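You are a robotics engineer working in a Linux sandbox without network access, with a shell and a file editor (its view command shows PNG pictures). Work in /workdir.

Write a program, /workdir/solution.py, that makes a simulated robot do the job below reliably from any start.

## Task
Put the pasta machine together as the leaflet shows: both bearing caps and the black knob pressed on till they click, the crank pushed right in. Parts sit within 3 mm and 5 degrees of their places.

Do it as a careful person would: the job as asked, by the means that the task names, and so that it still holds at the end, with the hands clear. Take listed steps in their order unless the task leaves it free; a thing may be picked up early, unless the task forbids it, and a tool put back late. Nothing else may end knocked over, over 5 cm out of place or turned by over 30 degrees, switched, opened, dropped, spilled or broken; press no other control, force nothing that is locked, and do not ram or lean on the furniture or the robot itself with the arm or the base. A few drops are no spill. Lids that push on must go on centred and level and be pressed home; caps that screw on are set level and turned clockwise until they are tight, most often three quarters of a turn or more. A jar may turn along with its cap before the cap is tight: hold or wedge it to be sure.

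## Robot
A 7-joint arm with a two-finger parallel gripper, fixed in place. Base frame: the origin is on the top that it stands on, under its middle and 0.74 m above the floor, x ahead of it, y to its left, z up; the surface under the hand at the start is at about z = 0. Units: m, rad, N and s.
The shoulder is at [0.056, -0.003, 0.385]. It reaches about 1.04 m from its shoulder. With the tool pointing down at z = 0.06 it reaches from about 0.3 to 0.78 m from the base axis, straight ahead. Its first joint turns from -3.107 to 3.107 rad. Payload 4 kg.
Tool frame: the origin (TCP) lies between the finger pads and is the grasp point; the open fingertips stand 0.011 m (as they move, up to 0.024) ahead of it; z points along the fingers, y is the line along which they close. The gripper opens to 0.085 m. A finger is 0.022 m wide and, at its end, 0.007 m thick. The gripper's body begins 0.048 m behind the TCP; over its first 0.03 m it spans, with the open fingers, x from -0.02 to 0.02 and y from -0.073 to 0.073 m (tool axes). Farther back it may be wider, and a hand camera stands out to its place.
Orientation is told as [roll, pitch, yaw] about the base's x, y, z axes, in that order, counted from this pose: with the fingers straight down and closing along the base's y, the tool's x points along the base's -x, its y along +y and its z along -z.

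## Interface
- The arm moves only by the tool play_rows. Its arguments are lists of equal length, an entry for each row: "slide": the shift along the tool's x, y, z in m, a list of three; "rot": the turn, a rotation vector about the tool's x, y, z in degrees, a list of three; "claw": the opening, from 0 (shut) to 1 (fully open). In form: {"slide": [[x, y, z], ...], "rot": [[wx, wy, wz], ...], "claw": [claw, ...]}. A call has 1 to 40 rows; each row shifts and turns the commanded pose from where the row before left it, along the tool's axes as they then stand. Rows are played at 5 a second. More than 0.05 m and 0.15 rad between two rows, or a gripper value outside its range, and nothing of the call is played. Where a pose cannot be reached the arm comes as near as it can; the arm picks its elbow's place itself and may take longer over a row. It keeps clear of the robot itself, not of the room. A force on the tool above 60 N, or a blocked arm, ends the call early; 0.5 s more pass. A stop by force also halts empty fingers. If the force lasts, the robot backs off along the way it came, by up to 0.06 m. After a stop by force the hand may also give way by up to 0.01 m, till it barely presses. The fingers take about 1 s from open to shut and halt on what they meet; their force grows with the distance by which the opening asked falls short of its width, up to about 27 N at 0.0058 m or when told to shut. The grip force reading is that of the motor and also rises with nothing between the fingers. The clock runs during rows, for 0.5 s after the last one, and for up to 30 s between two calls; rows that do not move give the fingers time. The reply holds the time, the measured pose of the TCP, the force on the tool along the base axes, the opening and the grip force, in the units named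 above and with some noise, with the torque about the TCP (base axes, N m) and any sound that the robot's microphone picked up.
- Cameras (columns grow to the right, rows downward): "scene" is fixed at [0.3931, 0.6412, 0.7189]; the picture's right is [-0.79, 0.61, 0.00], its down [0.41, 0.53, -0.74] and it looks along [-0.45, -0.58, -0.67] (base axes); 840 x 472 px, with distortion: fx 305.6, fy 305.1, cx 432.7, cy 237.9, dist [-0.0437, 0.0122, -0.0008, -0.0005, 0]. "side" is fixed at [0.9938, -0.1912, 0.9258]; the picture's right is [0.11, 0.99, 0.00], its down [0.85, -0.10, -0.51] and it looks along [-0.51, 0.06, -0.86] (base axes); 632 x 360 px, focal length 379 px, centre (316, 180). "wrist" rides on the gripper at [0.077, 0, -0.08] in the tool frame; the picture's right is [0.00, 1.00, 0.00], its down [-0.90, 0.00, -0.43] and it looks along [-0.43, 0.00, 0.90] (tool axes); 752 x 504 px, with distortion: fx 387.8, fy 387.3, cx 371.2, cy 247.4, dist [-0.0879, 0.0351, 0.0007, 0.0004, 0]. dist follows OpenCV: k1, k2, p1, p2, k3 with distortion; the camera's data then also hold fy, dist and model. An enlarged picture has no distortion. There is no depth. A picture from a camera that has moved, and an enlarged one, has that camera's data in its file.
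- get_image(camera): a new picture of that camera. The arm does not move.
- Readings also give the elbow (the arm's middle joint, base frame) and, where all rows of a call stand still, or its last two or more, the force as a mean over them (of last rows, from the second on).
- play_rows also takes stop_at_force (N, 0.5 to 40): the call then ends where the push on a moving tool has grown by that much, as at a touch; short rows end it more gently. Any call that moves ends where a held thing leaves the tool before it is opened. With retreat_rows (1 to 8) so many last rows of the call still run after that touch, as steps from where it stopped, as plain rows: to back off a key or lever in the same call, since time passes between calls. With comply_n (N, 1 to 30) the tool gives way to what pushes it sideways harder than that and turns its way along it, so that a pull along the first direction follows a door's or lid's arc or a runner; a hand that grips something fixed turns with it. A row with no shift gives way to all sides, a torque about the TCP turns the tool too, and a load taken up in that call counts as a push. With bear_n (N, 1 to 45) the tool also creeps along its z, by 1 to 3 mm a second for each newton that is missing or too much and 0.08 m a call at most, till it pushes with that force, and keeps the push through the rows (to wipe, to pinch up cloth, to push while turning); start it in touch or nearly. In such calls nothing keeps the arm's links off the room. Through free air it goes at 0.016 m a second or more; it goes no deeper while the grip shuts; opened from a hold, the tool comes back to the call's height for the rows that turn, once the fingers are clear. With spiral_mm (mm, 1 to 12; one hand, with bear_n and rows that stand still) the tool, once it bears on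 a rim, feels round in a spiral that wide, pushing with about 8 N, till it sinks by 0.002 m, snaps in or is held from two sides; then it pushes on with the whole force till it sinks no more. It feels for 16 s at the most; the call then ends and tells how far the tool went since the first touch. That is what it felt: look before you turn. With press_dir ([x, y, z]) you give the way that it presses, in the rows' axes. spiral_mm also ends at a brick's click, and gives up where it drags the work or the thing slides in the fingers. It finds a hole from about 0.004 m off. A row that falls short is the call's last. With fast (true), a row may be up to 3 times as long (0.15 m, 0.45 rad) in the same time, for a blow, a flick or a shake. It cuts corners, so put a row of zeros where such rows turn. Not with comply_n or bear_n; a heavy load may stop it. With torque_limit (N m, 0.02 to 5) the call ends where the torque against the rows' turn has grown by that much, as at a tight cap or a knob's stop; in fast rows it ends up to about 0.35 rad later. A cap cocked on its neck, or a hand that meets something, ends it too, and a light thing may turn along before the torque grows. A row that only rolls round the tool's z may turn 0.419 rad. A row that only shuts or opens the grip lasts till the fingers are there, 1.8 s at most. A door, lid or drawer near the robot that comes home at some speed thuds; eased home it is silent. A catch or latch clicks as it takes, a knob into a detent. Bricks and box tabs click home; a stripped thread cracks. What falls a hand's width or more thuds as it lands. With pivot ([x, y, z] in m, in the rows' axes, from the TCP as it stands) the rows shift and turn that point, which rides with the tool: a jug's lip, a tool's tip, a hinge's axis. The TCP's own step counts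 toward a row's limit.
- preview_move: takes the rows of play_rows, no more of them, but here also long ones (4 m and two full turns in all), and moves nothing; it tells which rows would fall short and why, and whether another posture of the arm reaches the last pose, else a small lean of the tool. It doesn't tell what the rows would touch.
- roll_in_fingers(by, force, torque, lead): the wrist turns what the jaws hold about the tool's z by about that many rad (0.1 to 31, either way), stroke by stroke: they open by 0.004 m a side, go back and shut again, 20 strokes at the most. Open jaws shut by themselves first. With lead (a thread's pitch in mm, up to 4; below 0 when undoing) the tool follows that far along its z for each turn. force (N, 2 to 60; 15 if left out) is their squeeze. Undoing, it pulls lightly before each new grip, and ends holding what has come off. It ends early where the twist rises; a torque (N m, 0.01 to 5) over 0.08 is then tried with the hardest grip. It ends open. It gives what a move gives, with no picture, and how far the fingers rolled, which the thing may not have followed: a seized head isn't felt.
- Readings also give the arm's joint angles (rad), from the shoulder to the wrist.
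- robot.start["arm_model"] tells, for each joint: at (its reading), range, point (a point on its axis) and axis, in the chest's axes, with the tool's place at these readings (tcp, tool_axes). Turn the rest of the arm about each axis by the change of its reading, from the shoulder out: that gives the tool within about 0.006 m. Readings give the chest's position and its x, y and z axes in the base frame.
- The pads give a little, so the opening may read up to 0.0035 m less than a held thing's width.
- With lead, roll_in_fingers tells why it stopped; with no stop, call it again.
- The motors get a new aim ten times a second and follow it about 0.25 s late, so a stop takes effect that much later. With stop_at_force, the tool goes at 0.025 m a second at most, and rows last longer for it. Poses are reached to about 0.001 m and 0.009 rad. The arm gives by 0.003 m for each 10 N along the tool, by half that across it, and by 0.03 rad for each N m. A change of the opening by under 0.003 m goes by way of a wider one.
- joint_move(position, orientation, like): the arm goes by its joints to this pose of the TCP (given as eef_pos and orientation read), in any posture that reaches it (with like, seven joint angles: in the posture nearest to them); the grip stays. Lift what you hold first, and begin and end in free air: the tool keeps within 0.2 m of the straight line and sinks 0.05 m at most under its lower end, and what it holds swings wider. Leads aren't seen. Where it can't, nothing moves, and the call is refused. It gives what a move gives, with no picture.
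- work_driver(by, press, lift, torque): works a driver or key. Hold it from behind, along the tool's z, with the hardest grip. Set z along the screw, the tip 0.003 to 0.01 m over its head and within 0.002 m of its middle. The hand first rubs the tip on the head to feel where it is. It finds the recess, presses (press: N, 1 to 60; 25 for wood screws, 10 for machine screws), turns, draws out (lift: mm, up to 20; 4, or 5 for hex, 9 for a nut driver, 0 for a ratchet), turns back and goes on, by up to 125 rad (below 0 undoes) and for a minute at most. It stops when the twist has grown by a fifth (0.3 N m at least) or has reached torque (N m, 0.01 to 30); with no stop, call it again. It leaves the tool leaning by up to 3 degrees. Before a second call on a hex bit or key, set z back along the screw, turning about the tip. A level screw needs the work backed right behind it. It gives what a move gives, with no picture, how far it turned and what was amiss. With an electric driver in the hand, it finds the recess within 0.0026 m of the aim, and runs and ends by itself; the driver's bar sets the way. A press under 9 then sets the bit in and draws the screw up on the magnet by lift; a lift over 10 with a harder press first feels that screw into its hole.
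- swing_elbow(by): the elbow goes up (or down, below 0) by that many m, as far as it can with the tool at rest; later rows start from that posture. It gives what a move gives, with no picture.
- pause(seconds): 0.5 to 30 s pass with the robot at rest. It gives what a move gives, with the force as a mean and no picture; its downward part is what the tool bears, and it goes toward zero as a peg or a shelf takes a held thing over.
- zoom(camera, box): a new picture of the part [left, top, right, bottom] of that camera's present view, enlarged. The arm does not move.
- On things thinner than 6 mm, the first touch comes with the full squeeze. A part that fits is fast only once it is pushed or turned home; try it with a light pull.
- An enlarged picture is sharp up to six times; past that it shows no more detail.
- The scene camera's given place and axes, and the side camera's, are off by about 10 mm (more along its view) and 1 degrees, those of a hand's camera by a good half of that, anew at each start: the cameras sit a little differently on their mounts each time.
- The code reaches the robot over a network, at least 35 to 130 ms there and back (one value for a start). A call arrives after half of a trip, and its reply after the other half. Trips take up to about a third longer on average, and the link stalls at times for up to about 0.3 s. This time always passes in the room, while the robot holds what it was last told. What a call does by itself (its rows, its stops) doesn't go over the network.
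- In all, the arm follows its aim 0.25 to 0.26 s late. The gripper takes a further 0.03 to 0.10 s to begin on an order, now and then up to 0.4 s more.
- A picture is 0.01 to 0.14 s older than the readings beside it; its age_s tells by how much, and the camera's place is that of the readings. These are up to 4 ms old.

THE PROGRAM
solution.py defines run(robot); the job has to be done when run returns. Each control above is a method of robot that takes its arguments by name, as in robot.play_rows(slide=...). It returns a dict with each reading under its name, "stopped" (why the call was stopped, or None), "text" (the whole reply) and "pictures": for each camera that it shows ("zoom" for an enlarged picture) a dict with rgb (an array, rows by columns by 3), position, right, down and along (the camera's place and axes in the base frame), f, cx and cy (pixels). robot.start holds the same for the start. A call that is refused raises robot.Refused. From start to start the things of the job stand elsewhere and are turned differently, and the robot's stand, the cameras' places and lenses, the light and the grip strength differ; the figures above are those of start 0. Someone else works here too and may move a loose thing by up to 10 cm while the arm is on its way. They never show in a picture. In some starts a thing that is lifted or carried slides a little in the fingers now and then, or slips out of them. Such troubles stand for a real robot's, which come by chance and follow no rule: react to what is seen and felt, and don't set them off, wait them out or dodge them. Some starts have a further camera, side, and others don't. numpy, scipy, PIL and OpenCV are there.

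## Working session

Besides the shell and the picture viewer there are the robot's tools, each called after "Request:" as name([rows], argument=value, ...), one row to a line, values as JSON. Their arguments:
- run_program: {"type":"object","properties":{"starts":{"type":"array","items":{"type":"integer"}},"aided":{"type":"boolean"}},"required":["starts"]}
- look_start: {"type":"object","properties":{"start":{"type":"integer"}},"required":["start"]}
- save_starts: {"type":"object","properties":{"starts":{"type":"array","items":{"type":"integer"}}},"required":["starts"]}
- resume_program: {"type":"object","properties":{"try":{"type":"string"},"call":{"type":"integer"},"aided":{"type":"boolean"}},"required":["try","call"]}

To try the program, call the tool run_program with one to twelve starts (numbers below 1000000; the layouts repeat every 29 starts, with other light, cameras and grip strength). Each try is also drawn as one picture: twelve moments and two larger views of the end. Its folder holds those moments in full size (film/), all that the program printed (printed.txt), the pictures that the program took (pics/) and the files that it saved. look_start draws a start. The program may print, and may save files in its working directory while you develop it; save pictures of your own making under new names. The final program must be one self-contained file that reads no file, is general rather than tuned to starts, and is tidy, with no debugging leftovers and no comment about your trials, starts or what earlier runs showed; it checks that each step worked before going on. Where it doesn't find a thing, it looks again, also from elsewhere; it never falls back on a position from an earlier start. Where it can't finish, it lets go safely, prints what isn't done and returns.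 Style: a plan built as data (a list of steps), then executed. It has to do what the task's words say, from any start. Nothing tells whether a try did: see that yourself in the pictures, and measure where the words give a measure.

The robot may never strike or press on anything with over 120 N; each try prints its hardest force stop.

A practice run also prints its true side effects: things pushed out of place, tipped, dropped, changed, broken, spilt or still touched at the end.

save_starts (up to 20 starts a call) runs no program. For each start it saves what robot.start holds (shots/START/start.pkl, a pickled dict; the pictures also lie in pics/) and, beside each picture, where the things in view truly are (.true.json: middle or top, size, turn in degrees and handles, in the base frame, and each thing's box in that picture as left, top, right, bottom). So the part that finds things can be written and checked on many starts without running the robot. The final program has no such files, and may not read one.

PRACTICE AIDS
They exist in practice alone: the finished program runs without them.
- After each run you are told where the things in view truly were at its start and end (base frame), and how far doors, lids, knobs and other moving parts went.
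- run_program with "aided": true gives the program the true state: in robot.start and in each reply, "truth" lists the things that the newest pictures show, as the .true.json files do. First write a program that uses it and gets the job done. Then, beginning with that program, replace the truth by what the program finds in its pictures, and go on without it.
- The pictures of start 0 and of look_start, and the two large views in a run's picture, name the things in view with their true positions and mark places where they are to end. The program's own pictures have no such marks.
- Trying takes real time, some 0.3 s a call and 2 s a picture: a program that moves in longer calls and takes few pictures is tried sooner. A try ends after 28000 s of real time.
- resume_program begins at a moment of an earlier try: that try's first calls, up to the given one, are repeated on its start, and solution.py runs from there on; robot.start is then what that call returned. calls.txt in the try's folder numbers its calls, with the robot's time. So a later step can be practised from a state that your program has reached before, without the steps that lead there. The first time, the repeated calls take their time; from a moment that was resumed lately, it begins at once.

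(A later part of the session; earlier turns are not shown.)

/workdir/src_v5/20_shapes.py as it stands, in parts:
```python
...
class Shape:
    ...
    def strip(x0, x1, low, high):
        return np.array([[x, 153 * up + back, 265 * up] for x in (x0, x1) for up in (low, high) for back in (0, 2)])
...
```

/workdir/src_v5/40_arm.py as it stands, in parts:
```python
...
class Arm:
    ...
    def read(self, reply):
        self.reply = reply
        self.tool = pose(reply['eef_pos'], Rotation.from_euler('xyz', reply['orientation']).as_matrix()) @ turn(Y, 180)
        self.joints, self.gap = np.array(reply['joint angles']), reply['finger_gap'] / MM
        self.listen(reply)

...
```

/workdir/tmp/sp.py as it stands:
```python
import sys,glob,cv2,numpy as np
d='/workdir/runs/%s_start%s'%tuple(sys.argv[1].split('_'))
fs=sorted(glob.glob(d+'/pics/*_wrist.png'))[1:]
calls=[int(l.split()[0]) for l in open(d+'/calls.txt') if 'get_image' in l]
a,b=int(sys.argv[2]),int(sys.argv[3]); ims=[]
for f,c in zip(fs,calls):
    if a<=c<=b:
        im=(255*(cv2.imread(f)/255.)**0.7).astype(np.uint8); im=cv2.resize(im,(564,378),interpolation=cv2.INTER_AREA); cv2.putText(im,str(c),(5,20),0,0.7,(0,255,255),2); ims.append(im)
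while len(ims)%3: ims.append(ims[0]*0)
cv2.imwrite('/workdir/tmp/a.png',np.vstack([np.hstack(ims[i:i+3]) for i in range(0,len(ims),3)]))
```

View /workdir/tmp/a.png

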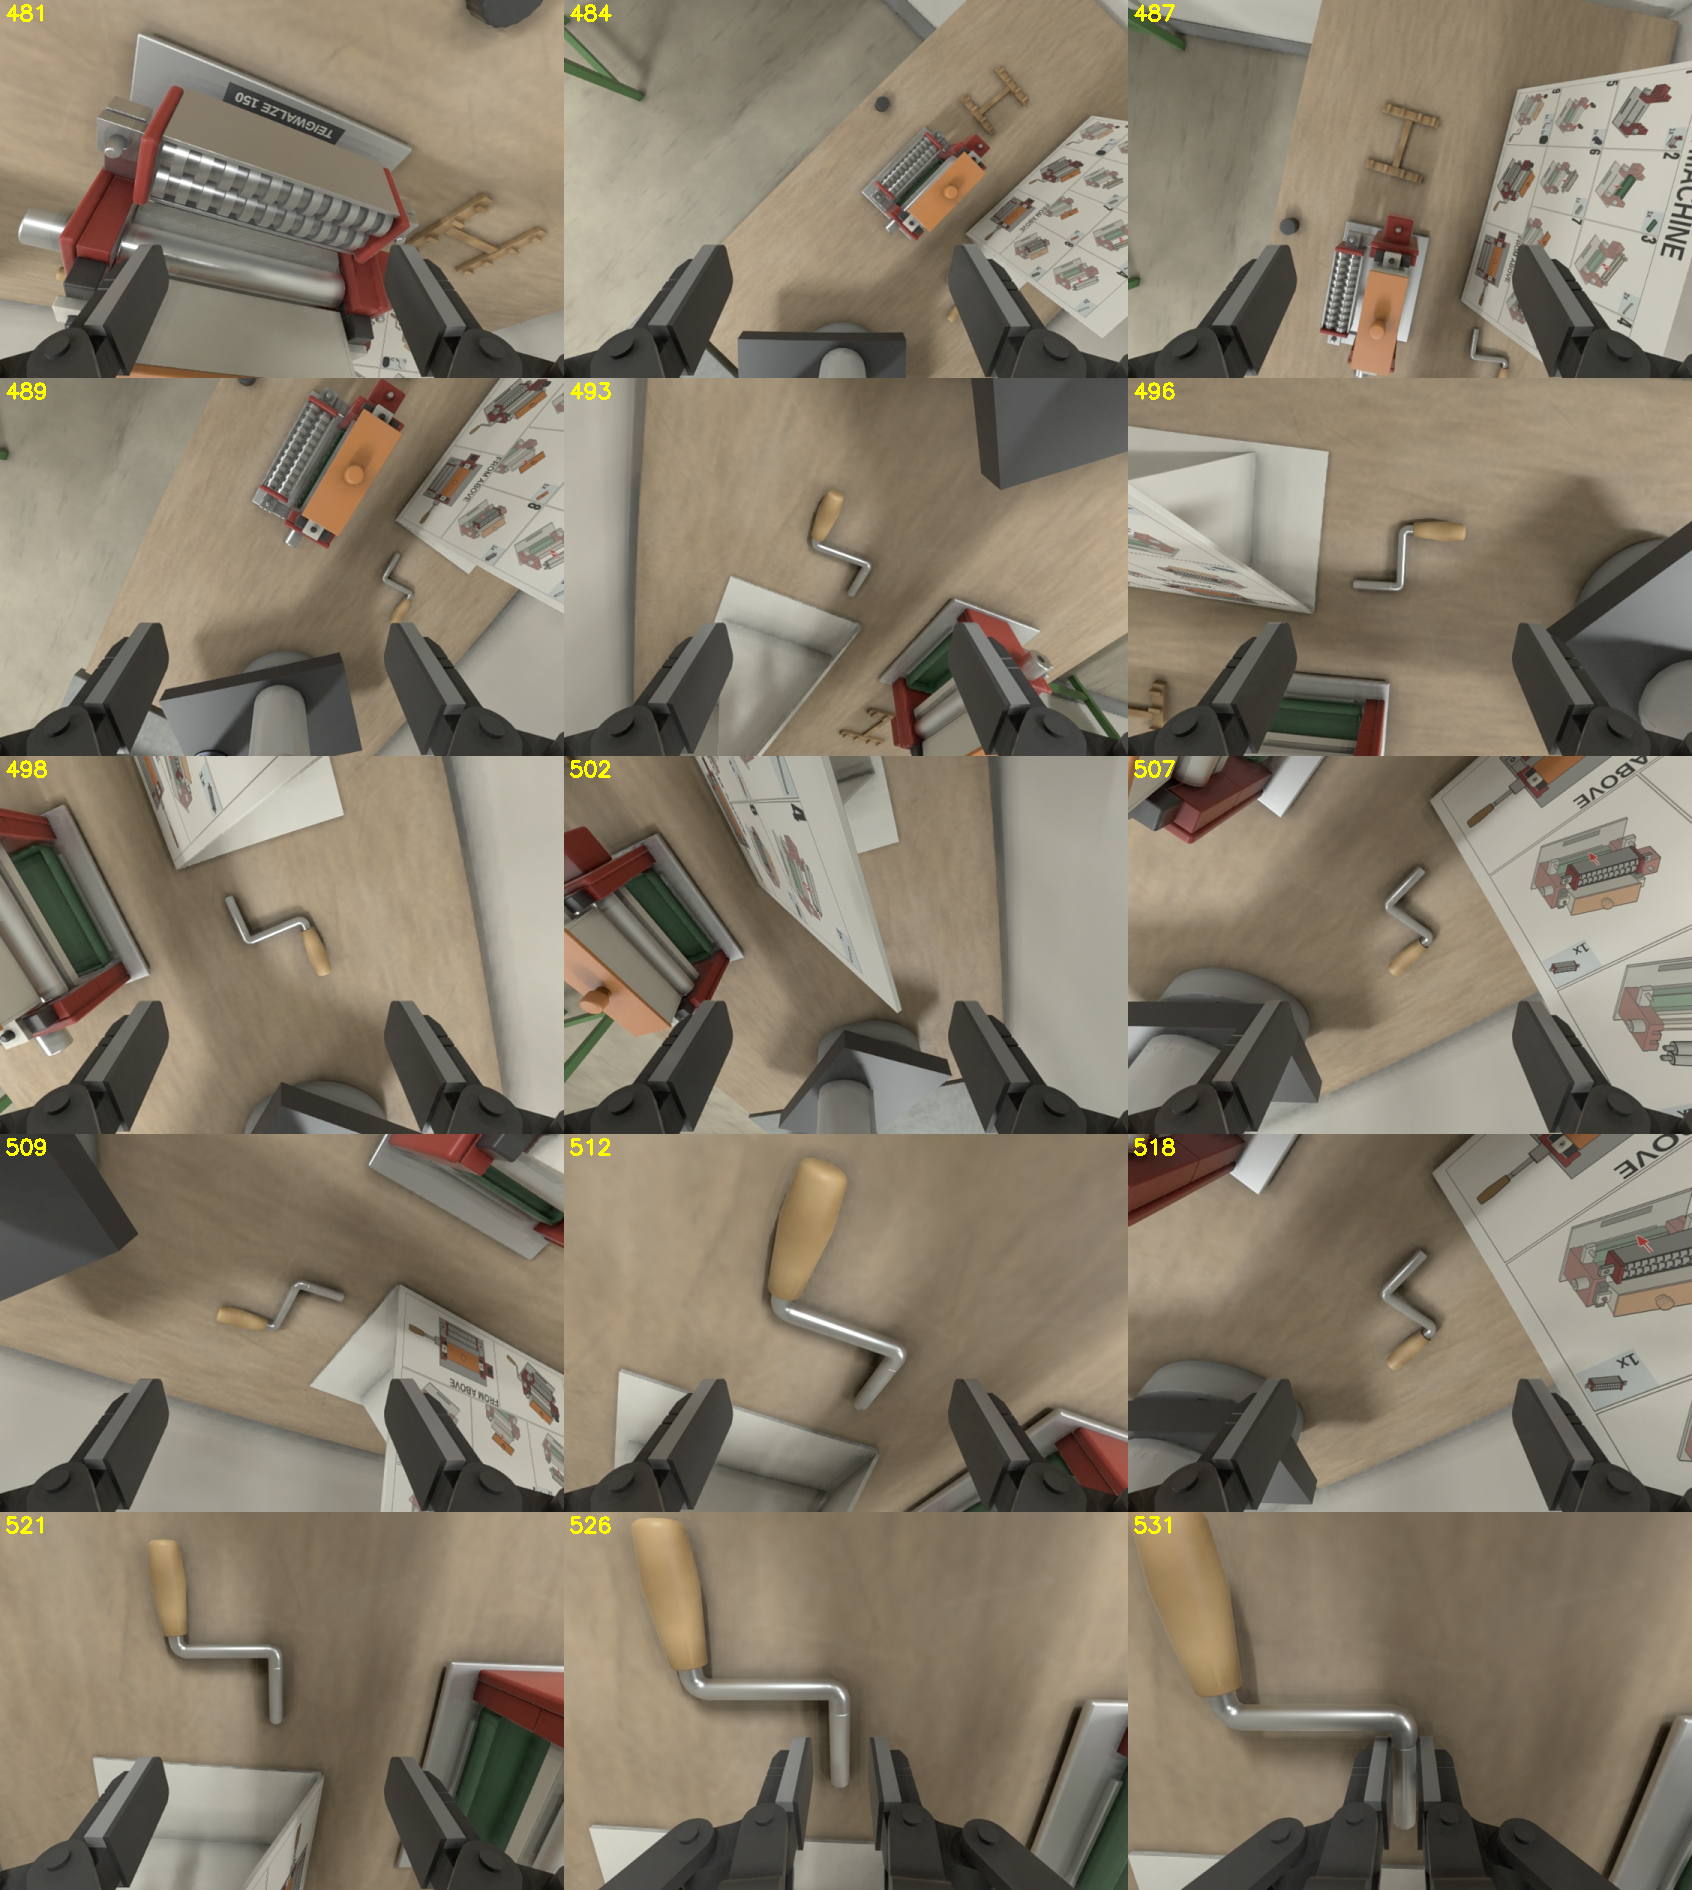

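```bash
cd /workdir && grep -c . runs/038_start408/calls.txt; python3 tmp/sp.py 038_408 418 462; grep -l "noodle.*not to be seen\|noodle.*does not sit" runs/03[2-8]*/printed.txt runs/03[2-8]*/log.txt 2>/dev/null
```

```text
726
runs/033_start230/printed.txt
runs/034_start296/printed.txt
runs/035_start318/printed.txt
runs/038_start400/printed.txt
runs/038_start408/printed.txt
```

View /workdir/tmp/a.png

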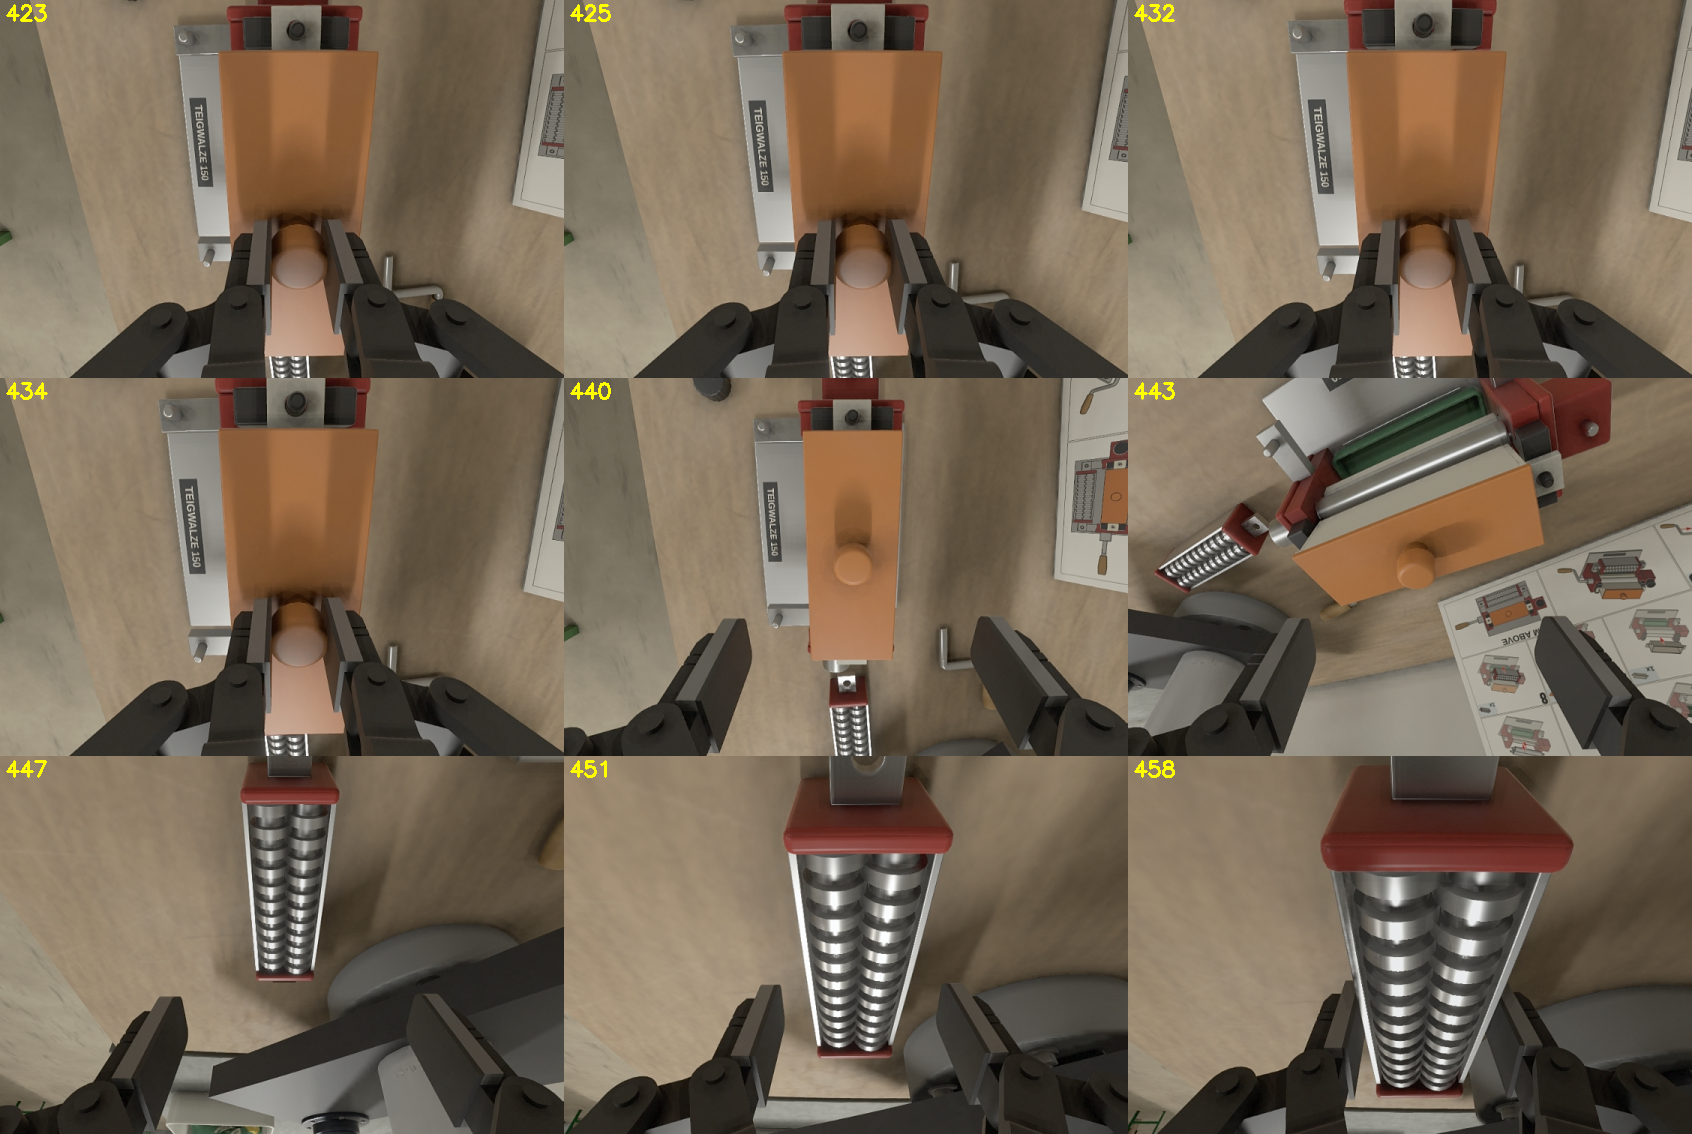

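```bash
cd /workdir && python3 tmp/sp.py 038_408 460 505; for r in 033_230 034_296 035_318; do echo == $r; grep -n -A16 "STEP noodle" runs/${r%_*}_start${r#*_}/log.txt | head -19 | cut -c1-190; done
```

```text
== 033_230
361: 468 731s STEP noodle attachment onto the front pins
362- 468 731s grip 5.36 27.69 <[-7.63 -0.   53.35] [180.  25. 180.]> [-0.33  0.92  0.    2.45 -0.8   0.24  0.4 ] [-0.26  1.11  0.    1.18  0.04  1.4  -0.62]
363- 468 731s travel 0.25 0.18 [-0.26  0.67 -0.    1.51  0.21  1.26  0.52] [-0.37  0.47  0.    2.36 -0.24  0.73 -0.17]
364- 472 737s look noodle attachment<[204.77   9.46   0.06] [  0.02  -0.05 137.07]> #96 0.72 [[-2.81  0.55  0.06] [0.02 0.05 0.34]]
365- 473 738s travel 0.15 0.09 [-0.37  0.58  0.01  2.38 -0.29  0.61 -0.1 ] [-0.35  0.78  0.    2.44 -0.48  0.37  0.09]
366- 478 742s look noodle attachment<[204.79   9.5    0.07] [  0.01  -0.06 137.03]> #97 0.70 [[0.03 0.03 0.01] [ 0.02  0.   -0.04]]
367- 483 748s closed 47.90 22.80 [0.1, 0.6, 3.8] [[-0.3   0.41 -0.51] [ 0.14 -0.03  0.29]] [-0.42  0.93 -0.1   2.46 -0.51  0.18  0.1 ]
368- 485 749s confirm 0.81 [[0.34 0.56 0.17] [-0.02  0.1   0.19]] 0.87 [[0.46 0.52 0.14] [-0.33  0.24  0.38]]
369- 485 749s held noodle attachment<[204.48   8.23   8.83] [  0.47   0.3  136.94]> #98 0.87 [[0.46 0.52 0.14] [-0.33  0.24  0.38]] 47.90 [-1.1, 0.5, -4.4]
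370- 485 749s travel 0.24 0.21 [-0.41  0.89 -0.09  2.47 -0.5   0.21  0.1 ] [-0.25  0.96  0.    1.12  0.03  1.61 -0.62]
371- 490 762s confirm 0.83 [[-0.01  0.   -0.15] [-0.12 -0.05  0.03]] 0.82 [[-0.04  0.04 -0.01] [ 0.62 -0.09 -0.42]]
372- 490 762s held noodle attachment<[ 479.27 -134.67   72.41] [ 19.17  -0.11 134.9 ]> #99 0.83 [[-0.01  0.   -0.15] [-0.12 -0.05  0.03]] 47.90 [0.7, -0.2, -5.8]
373- 490 762s confirm 0.74 [[-0.34  0.07 -0.  ] [-0.   -0.    0.17]] 0.88 [[-0.6   0.02  0.08] [-0.02  0.06  0.08]]
374- 490 762s local [[-0.6   0.02  0.08] [-0.02  0.06  0.08]] 0.88
375- 492 764s confirm 0.84 [[-0.08  0.02  0.08] [ 0.21 -0.06 -0.24]] 0.86 [[-0.1   0.06  0.16] [ 0.6  -0.07 -0.42]]
376- 492 764s held noodle attachment<[ 478.71 -135.79   63.21] [ 18.88  -0.15 135.  ]> #100 0.84 [[-0.08  0.02  0.08] [ 0.21 -0.06 -0.24]] 47.90 [-0.1, -0.4, -5.1]
377- 499 769s confirm 0.85 [[-0.02  0.12  0.01] [ 0.08 -0.01 -0.03]] 0.87 [[-0.04  0.13  0.05] [ 0.21 -0.01 -0.1 ]]
== 034_296
300: 368 521s STEP noodle attachment onto the front pins
301- 368 521s grip 4.89 7.03 <[-5.89 -0.   53.19] [180.  20. 180.]> [ 0.5   0.88  0.    2.42 -1.13  0.26  0.42] [ 0.63  1.07  0.    1.23  0.05  1.32 -0.71]
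302- 368 521s travel 0.25 0.18 [ 0.59  0.68 -0.02  1.48  0.19  1.29  0.44] [ 0.46  0.44  0.    2.34 -0.36  0.66 -0.37]
303- 372 526s look noodle attachment<[192.03 157.57  -0.03] [ -0.01  -0.05 166.85]> #84 0.76 [[ 0.11 -0.32 -0.03] [ 0.02  0.05 -0.04]]
304- 373 528s travel 0.15 0.12 [ 0.43  0.54 -0.02  2.36 -0.4   0.55 -0.31] [ 0.48  0.64  0.    2.4  -0.56  0.43 -0.16]
305- 377 531s look noodle attachment<[191.78 157.51  -0.16] [ -0.01  -0.14 166.97]> #85 0.82 [[-0.21 -0.07 -0.13] [0.02 0.09 0.12]]
306- 380 536s closed 48.00 36.90 [3.0, -0.7, 0.2] [[ 0.04 -0.07  0.  ] [-0.12  0.15  0.01]] [ 0.36  0.89 -0.19  2.42 -0.64  0.14 -0.08]
307- 381 540s draw out [ 0.48 -0.74  0.47] 45 False [0.7, 0.0, -5.4] 11.72
308- 382 540s confirm 0.89 [[0.25 0.01 0.  ] [ 0.13 -0.09 -0.14]] 0.89 [[0.25 0.02 0.  ] [ 0.18 -0.09 -0.16]]
309- 382 540s held noodle attachment<[213.22 124.17  20.95] [ -0.18  -0.18 167.  ]> #86 0.89 [[0.25 0.01 0.  ] [ 0.13 -0.09 -0.14]] 48.00 [0.7, 0.0, -5.4]
310- 382 540s travel 0.24 0.28 [ 0.3   0.8  -0.08  2.41 -0.55  0.26 -0.04] [ 0.65  0.84  0.    1.09  0.04  1.69 -0.71]
311- 387 554s confirm 0.57 [[0.15 0.65 0.34] [-0.21 -0.24 -0.56]] 0.87 [[1.9  0.05 4.41] [ 0.11 -0.23  0.13]]
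312- 387 554s held noodle attachment<[436.14 242.05  69.3 ] [ 18.76  -0.23 179.57]> #87 0.87 [[1.9  0.05 4.41] [ 0.11 -0.23  0.13]] 48.00 [0.6, -0.2, -4.4]
313- 387 554s confirm 0.93 [[-0.12  0.41  0.  ] [ 0.   -0.   -0.01]] 0.96 [[-0.09  0.41  0.05] [ 0.02 -0.01 -0.01]]
314- 387 554s local [[-0.09  0.41  0.05] [ 0.02 -0.01 -0.01]] 0.96
315- 389 556s confirm 0.88 [[ 0.02 -0.22 -0.02] [-0.12  0.01  0.07]] 0.87 [[ 0.15 -0.2   0.43] [-0.26  0.44  0.09]]
316- 389 556s held noodle attachment<[435.46 243.49  63.44] [  19.23    0.21 -179.91]> #88 0.88 [[ 0.02 -0.22 -0.02] [-0.12  0.01  0.07]] 48.00 [-0.2, 0.6, -4.8]
== 035_318
301: 401 568s STEP noodle attachment onto the front pins
302- 401 568s grip 5.26 30.00 <[-7.63 -0.   53.35] [180.  25. 180.]> [-0.1   0.92  0.    2.44 -1.01  0.28  0.45] [-0.19  1.16  0.    1.03  0.01  1.49 -0.67]
303- 401 568s travel 0.25 0.18 [-0.18  0.72 -0.    1.4   0.18  1.33  0.46] [-0.15  0.47  0.    2.36 -0.33  0.72 -0.24]
304- 405 574s look noodle attachment<[217.61  61.16  -0.07] [ -0.    -0.02 140.37]> #84 0.78 [[ 0.06 -0.69 -0.07] [ 0.01  0.01 -0.47]]
305- 406 576s travel 0.15 0.09 [-0.15  0.57 -0.01  2.38 -0.38  0.6  -0.19] [-0.13  0.78  0.    2.43 -0.65  0.38  0.09]
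306- 410 579s look noodle attachment<[217.37  61.31  -0.23] [ -0.    -0.05 140.52]> #85 0.81 [[-0.23  0.14 -0.16] [0.02 0.03 0.14]]
307- 413 584s closed 48.30 43.60 [0.7, 1.2, -0.1] [[ 0.59  0.49 -0.03] [ 0.19  0.13 -0.08]] [-0.22  0.93 -0.14  2.44 -0.71  0.18  0.15]
308- 415 585s confirm 0.84 [[0.27 0.3  0.05] [-0.07  0.25 -0.04]] 0.83 [[0.29 0.31 0.08] [-0.1   0.29 -0.03]]
309- 415 585s held noodle attachment<[217.54  60.72   9.79] [  0.05   0.31 140.58]> #86 0.84 [[0.27 0.3  0.05] [-0.07  0.25 -0.04]] 48.30 [-0.2, -0.2, -4.6]
310- 415 585s travel 0.18 0.24 [-0.2   0.89 -0.12  2.45 -0.7   0.22  0.14] [-0.18  0.99  0.    0.94 -0.    1.75 -0.68]
311- 421 601s confirm 0.80 [[-0.23  0.12 -0.23] [ 0.01 -0.18 -0.07]] 0.80 [[-0.27  0.11 -0.35] [-0.03 -0.26 -0.06]]
312- 421 601s held noodle attachment<[ 516.28 -100.04   73.94] [ 18.86   0.02 135.26]> #87 0.80 [[-0.23  0.12 -0.23] [ 0.01 -0.18 -0.07]] 48.30 [0.2, -0.2, -5.6]
313- 421 601s confirm 0.93 [[-0.6   0.15 -0.  ] [-0.    0.    0.04]] 0.92 [[-0.64  0.16 -0.02] [0.   0.01 0.07]]
314- 421 601s local [[-0.6   0.15 -0.  ] [-0.    0.    0.04]] 0.93
315- 423 602s confirm 0.83 [[-0.01 -0.24 -0.1 ] [ 0.13 -0.04  0.04]] 0.82 [[-0.01 -0.24 -0.12] [ 0.16 -0.04  0.03]]
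316- 423 602s held noodle attachment<[515.85 -99.2   63.26] [ 18.87  -0.01 135.27]> #88 0.83 [[-0.01 -0.24 -0.1 ] [ 0.13 -0.04  0.04]] 48.30 [0.7, 0.4, -4.6]
317- 430 608s confirm 0.82 [[0.11 0.15 0.02] [-0.06  0.04 -0.01]] 0.82 [[0.13 0.16 0.06] [-0.03  0.07 -0.01]]
--
464: 623 945s STEP noodle attachment onto the front pins
```

View /workdir/tmp/a.png

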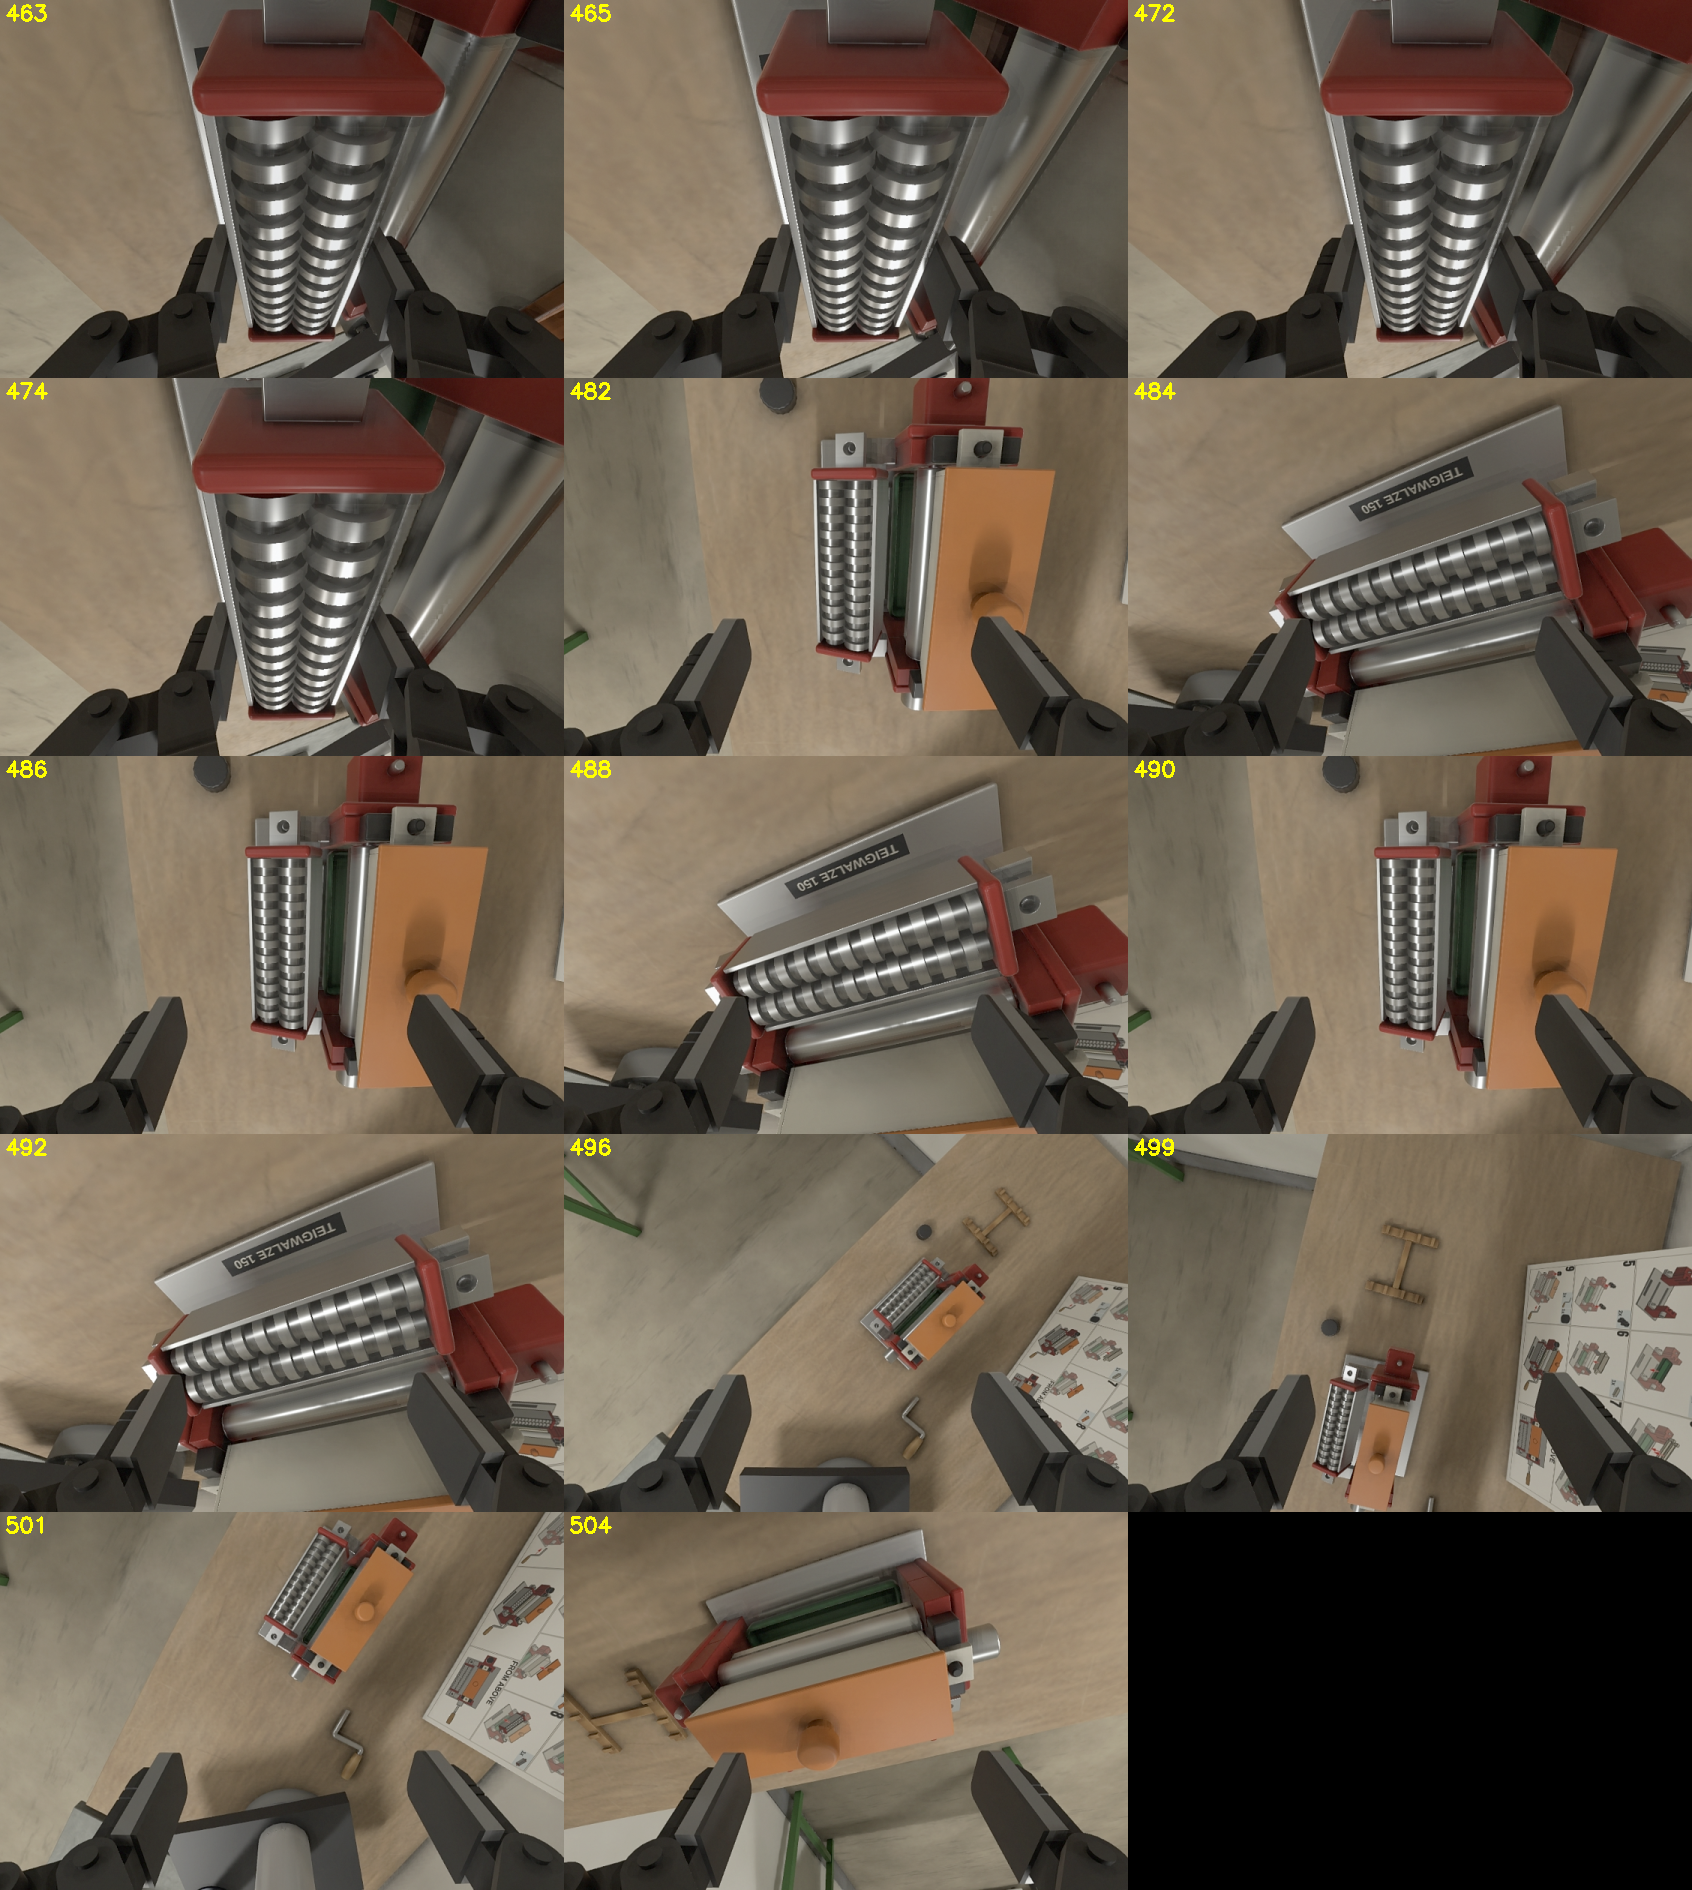

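```bash
cd /workdir && for r in 033_230 034_296 035_318; do echo == $r; awk '/STEP noodle/{f=1} /STEP crank/{f=0} f' runs/${r%_*}_start${r#*_}/log.txt | grep -v "travel\|local\|confirm" | grep "seated\|TROUBLE\|down\|sighting\|press" | head -9 | cut -c1-200; ls runs/${r%_*}_start${r#*_}/*.pkl | xargs -n1 basename | tr '\n' ' '; echo; done; cat dev/res.py dev/x1.py; cat tmp/ed.py; grep -n "def press" -A24 src/70_job.py
```

```text
== 033_230
 501 771s down [[ 0.02 -0.06  0.95] [-0.18  0.06  0.12]] stopped in row 5: TOUCH [-0.25  1.1   0.03  1.18  0.01  1.4  -0.6 ]
 511 785s seated noodle attachment<[ 491.43 -123.76   41.07] [ -3.36   0.55 135.25]> #103 #104 0.54 [[-0.14 -8.13  1.13] [-3.37  0.55  0.23]]
 511 785s TROUBLE it is not to be seen at its place 
 537 833s sighting noodle attachment<[ 479.   -134.93   54.64] [ 18.84  -0.12 134.98]> 525.68 0.57 -2.39 #105 #106
 537 833s sighting noodle attachment<[ 478.94 -135.06   54.74] [ 19.12  -0.13 135.02]> 519.50 0.56 -2.35
 537 833s sighting noodle attachment<[ 478.95 -135.08   54.74] [ 19.14  -0.11 135.02]> 517.50 0.56 -2.34
 537 833s sighting noodle attachment<[ 478.96 -135.15   54.69] [ 19.16  -0.1  135.04]> 512.24 0.56 -2.34
 555 892s sighting noodle attachment<[ 479.24 -135.13   54.76] [ 19.14  -0.07 135.03]> 578.32 0.51 -2.13 #107 #108
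 555 892s sighting noodle attachment<[ 479.31 -135.07   54.68] [ 18.96  -0.05 135.05]> 564.34 0.50 -2.08
pics.pkl state_0.pkl state_1.pkl state_10.pkl state_11.pkl state_2.pkl state_3.pkl state_4.pkl state_5.pkl state_6.pkl state_7.pkl state_8.pkl state_9.pkl state_c134.pkl state_c511.pkl 
== 034_296
 397 563s down [[-0.26  0.39  1.31] [ 0.14 -0.14  0.02]] stopped in row 5: TOUCH [ 0.65  1.06  0.02  1.23  0.04  1.33 -0.71]
 406 576s seated noodle attachment<[438.4  259.29  40.99] [  -2.6     0.34 -179.84]> #91 #92 0.60 [[-3.48 -7.26  1.09] [-2.6   0.35  0.19]]
 406 576s TROUBLE there is no room to press on it 
 418 600s seated noodle attachment<[438.   261.42  43.05] [  -6.31    0.17 -179.93]> #93 #94 0.54 [[-3.08 -9.39  3.15] [-6.31  0.18  0.11]]
 418 600s TROUBLE it is not to be seen at its place 
 443 649s sighting noodle attachment<[435.04 243.38  54.8 ] [-19.47  -0.07  -0.03]> 571.36 0.59 -2.00 #95 #96
 443 649s sighting noodle attachment<[435.03 243.33  54.82] [ 19.53   0.06 179.98]> 568.62 0.58 -2.03
 443 649s sighting noodle attachment<[435.03 243.39  54.81] [ 19.44   0.06 179.98]> 567.12 0.58 -2.00
 443 649s sighting noodle attachment<[435.03 243.39  54.8 ] [ 19.44   0.07 179.98]> 566.32 0.58 -2.00
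pics.pkl state_0.pkl state_1.pkl state_10.pkl state_11.pkl state_2.pkl state_3.pkl state_4.pkl state_5.pkl state_6.pkl state_7.pkl state_8.pkl state_9.pkl state_c406.pkl state_c418.pkl 
== 035_318
 432 610s down [[-0.72  0.64  0.9 ] [0.29 0.04 0.  ]] stopped in row 5: TOUCH [-0.18  1.16  0.02  1.03 -0.    1.49 -0.66]
 442 625s seated noodle attachment<[530.3  -89.39  43.41] [ -5.59   0.18 135.26]> #91 #92 0.52 [[-3.43 -9.2   3.39] [-5.58  0.17  0.14]]
 442 625s TROUBLE it is not to be seen at its place  
 468 674s sighting noodle attachment<[515.77 -99.51  54.7 ] [ 19.47  -0.02 135.07]> 530.36 0.63 -1.96 #93 #94
 468 674s sighting noodle attachment<[515.75 -99.53  54.71] [ 19.51  -0.02 135.07]> 526.38 0.63 -1.94
 468 674s sighting noodle attachment<[515.71 -99.52  54.8 ] [ 19.56  -0.1  135.07]> 524.08 0.62 -1.95
 468 674s sighting noodle attachment<[515.82 -99.42  54.62] [-19.31   0.03 -44.92]> 521.60 0.62 -1.96
 485 732s sighting noodle attachment<[515.62 -99.82  55.06] [ 19.38   0.04 135.16]> 646.94 0.52 -2.06 #95 #96
 485 732s sighting noodle attachment<[515.63 -99.83  55.07] [ 19.38   0.04 135.16]> 640.26 0.51 -2.06
pics.pkl state_0.pkl state_1.pkl state_10.pkl state_11.pkl state_2.pkl state_20.pkl state_21.pkl state_22.pkl state_3.pkl state_4.pkl state_5.pkl state_6.pkl state_7.pkl state_8.pkl state_9.pkl state_c442.pkl 

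def resumed(robot,path):
    spy=Spy(robot); job=Job(spy); restore(job,pickle.load(open(path,'rb'))); job.hand.aim=job.hand.tool
    return spy,job

def run(robot):
    spy,job=resumed(robot,'/workdir/runs/035_start325/state_c611.pkl'); b,h=job.bench,job.hand
    step=[s for s in PLAN if s.kind is NOODLE][0]
    part=b.astray.pop(); b.loose.append(part)
    try:
        job.carry_out(step)
    except Trouble as e: print('trouble',e)
    finally: pickle.dump(spy.pics,open('pics.pkl','wb'))
import ast,os
os.chdir('/workdir')
def put(path,name,new,cls=None):
    s=open(path).read(); body=ast.parse(s).body
    if cls: body=[n for n in body if getattr(n,'name','')==cls][0].body
    fn=[n for n in body if getattr(n,'name','')==name][0]
    L=s.split('\n'); L[fn.lineno-1-len(getattr(fn,'decorator_list',[])):fn.end_lineno]=new.strip('\n').split('\n') if new else []
    open(path,'w').write('\n'.join(L))
def sub(path,a,b,count=1):
    s=open(path).read(); assert a in s,a; open(path,'w').write(s.replace(a,b) if count==0 else s.replace(a,b,count))
S,V,A,F,P,J=['src/%s.py'%n for n in ('20_shapes','30_vision','40_arm','50_find','60_plan','70_job')]
424:    def press(self, step):
425-        """Presses on the middle of a fitted part with the fingertips."""
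426-        hand, (gap, height), force = self.hand, step.press, FIRMLY if step.clicks else LIGHTLY
427-        spot, back = self.bench.frame @ step.seat @ shift(z=height), shift(z=-finger_reach(gap))
428-        poses = [(abs(tilt) / 5, spot @ side @ TOOL_DOWN @ turn(Y, tilt) @ back)
429-                 for side in step.kind.sides for tilt in range(-20, 25, 5)]
430-        poses = [(cost + strain(T) + apart(T, hand.aim)[1] / 60, T) for cost, T in poses
431-                 if within_reach(T) and self.bench.hand_room(T, gap, step) > 1]
432-        if not poses:
433-            raise NoWay('there is no room to press on it')
434-        top = min(poses, key=lambda option: option[0])[1]
435-        over = pose(UP * 12 * MM) @ top
436-        if apart(hand.aim, over)[0] > 25 or apart(hand.aim, over)[1] > 12:
437-            hand.travel(pose(UP * 25 * MM) @ top)
438-        hand.fingers(gap)
439-        hand.settle(over, 1, 1)
440-        hand.feel(pose(UP * -0.6 * force * MM) @ top, 1, force)
441-        note('press', to_vector(inv(top) @ hand.tool), hand.reply['contact_force'], hand.reply['text'])
442-        hand.go(straight(hand.aim, over, 8))
443-
444-    def push_crank_in(self, step):
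445-        """Takes the hanging crank at its bend, which sets its arm upright, lifts it level and pushes it right in."""
446-        hand, bench = self.hand, self.bench
447-        part = self.inspect(step, HANGING_LOOSE)
448-        seat = bench.frame @ step.seat
```

```bash
cd /workdir && python3 - <<'E'
import glob,re,collections
D=collections.defaultdict(list)
for f in sorted(glob.glob('runs/03[2-58]*/printed.txt')):
    n=int(re.search(r'start(\d+)',f)[1]); t=open(f).read()
    o=[]
    for l in t.splitlines():
        if 'slipped' in l or 'no longer' in l: o.append('slip:'+re.sub(r'^[\d ]*(TROUBLE)?','',l).split(':')[0][:9].strip())
        elif 'not where' in l: o.append('moved')
    D[n%29].append('%d[%s]'%(n,','.join(o)))
for k in sorted(D): print(k,*D[k])
E
grep -n "EMPTY" src/*.py; grep -n "def look_at_held" -A16 src/65_hand.py; grep -n "def push_crank_in" -A32 src/70_job.py
```

```text
0 232[moved] 406[slip:noodle at]
1 233[] 407[slip:crumb tra,slip:rear scra,slip:rear scra,slip:right bea]
2 234[] 408[]
3 235[] 409[]
4 236[] 410[]
5 237[moved]
6 238[slip:crumb tr] 267[slip:left bea,slip:hopper o,slip:noodle a,slip:noodle a] 296[] 325[slip:front scr,slip:front scr,slip:lid onto,slip:noodle at] 412[]
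7 239[]
8 211[slip:crumb tr]
9 212[]
10 213[] 300[]
11 214[] 301[moved]
12 215[] 302[moved]
13 216[moved] 303[]
14 217[slip:left bea] 304[moved]
15 218[slip:front sc,slip:front sc,moved,moved] 305[moved]
16 219[] 306[moved]
17 220[slip:rear scr,slip:right be] 307[]
18 221[] 308[]
19 222[] 309[moved]
20 223[moved]
21 224[]
22 225[]
23 226[] 400[moved,moved]
24 227[slip:crumb tr] 401[slip:crumb tra,moved]
25 228[moved] 402[slip:hopper on]
26 229[moved] 403[]
27 230[slip:front sc] 404[slip:rear scra,slip:front scr,slip:front scr]
28 231[slip:lid onto] 260[moved] 318[] 405[moved]
src/65_hand.py:6:EMPTY = 0.5                        # the gap of fingers that have shut on nothing, mm
src/65_hand.py:270:        if self.gap < EMPTY:
src/70_job.py:316:        if not max(grip.width - 7, EMPTY) < hand.gap < grip.width + 4:
268:    def look_at_held(self):
269-        """Takes a picture and brings the pose of the part in the fingers up to date, if enough of it shows."""
270-        if self.gap < EMPTY:
271-            raise Slip('it is no longer in the fingers')
272-        picture, kind, before = self.photo(), self.held.kind, self.tool @ self.in_hand
273-        axes = self.tool @ shift(z=finger_reach(self.width) - 7)
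274-        with contextlib.suppress(Trouble):
275-            found, support = confirm([picture], kind.shape, before, self.bench.things(), axes,
276-                                     HELD_STILL, ROLLING if kind is CRANK else SLIDING)
277-            note('held', Part(kind, found), picture, support, to_vector(inv(axes) @ found @ inv(before) @ axes), self.gap, self.reply['contact_force'])
278-            if support > 0.35:
279-                self.in_hand = inv(self.tool) @ found
280-        return picture
281-
282-    def draw_out(self, distance):
283-        """Draws the held part out of where it lies: upward if that way is clear, else along the roomiest line."""
284-        def crowding(way):
444:    def push_crank_in(self, step):
445-        """Takes the hanging crank at its bend, which sets its arm upright, lifts it level and pushes it right in."""
446-        hand, bench = self.hand, self.bench
447-        part = self.inspect(step, HANGING_LOOSE)
448-        seat = bench.frame @ step.seat
449-        out, _, _, _, sideways, droop = to_vector(inv(seat) @ part.pose)
450-        sag = from_vector(np.array([0, 0, 0, 0, sideways, droop]))
451-        hanging = seat @ SOCKET_MOUTH @ sag @ inv(SOCKET_MOUTH) @ pose((out, 0, 0))
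452-        grips = [shift(52, 18, 0) @ turn(X, -90) @ turn(Z, heading) @ turn(Y, tilt) @ shift(z=-finger_reach(10))
453-                 for heading in (0, 180) for tilt in (0, -10, 10, -20, 20)]
454-        grips = [T for T in grips if within_reach(hanging @ T) and bench.hand_room(seat @ T, 40, step) > 3]
455-        if not grips:
456-            raise NoWay('there is no room to push it')
457-        grip = min(grips, key=lambda T: strain(hanging @ T))
458-        hand.travel(pose(UP * 0.05) @ hanging @ grip)
459-        hand.fingers(40)
460-        hand.feel(hanging @ grip, 4, 6)
461-        hand.settle(hanging @ grip)
462-        try:
463-            hand.fingers(0)
464-            note('regrip', hand.gap, hand.reply['contact_force'], inv(bench.frame) @ hanging)
465-            if abs(hand.gap - CRANK.width) < 4:
466-                level = seat @ inv(hanging) @ hand.tool
467-                hand.settle(pose(seat[:3, X] * out) @ level, 0.5, 2)
468-                hand.feel(pose(seat[:3, X] * -6 * MM) @ level, 0.7, LIGHTLY)
469-                note('pushed', to_vector(inv(seat) @ hand.tool @ inv(level) @ seat), hand.reply['contact_force'], hand.reply['text'])
470-        finally:
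471-            hand.fingers(18)
472-            hand.shift_by(-20 * hand.aim[:3, Z], 7)
473-
474-    def disown(self, step):
475-        """Counts the step's part as astray, unless it has clicked on."""
476-        if not (step.clicks and self.hand.clicked):
```

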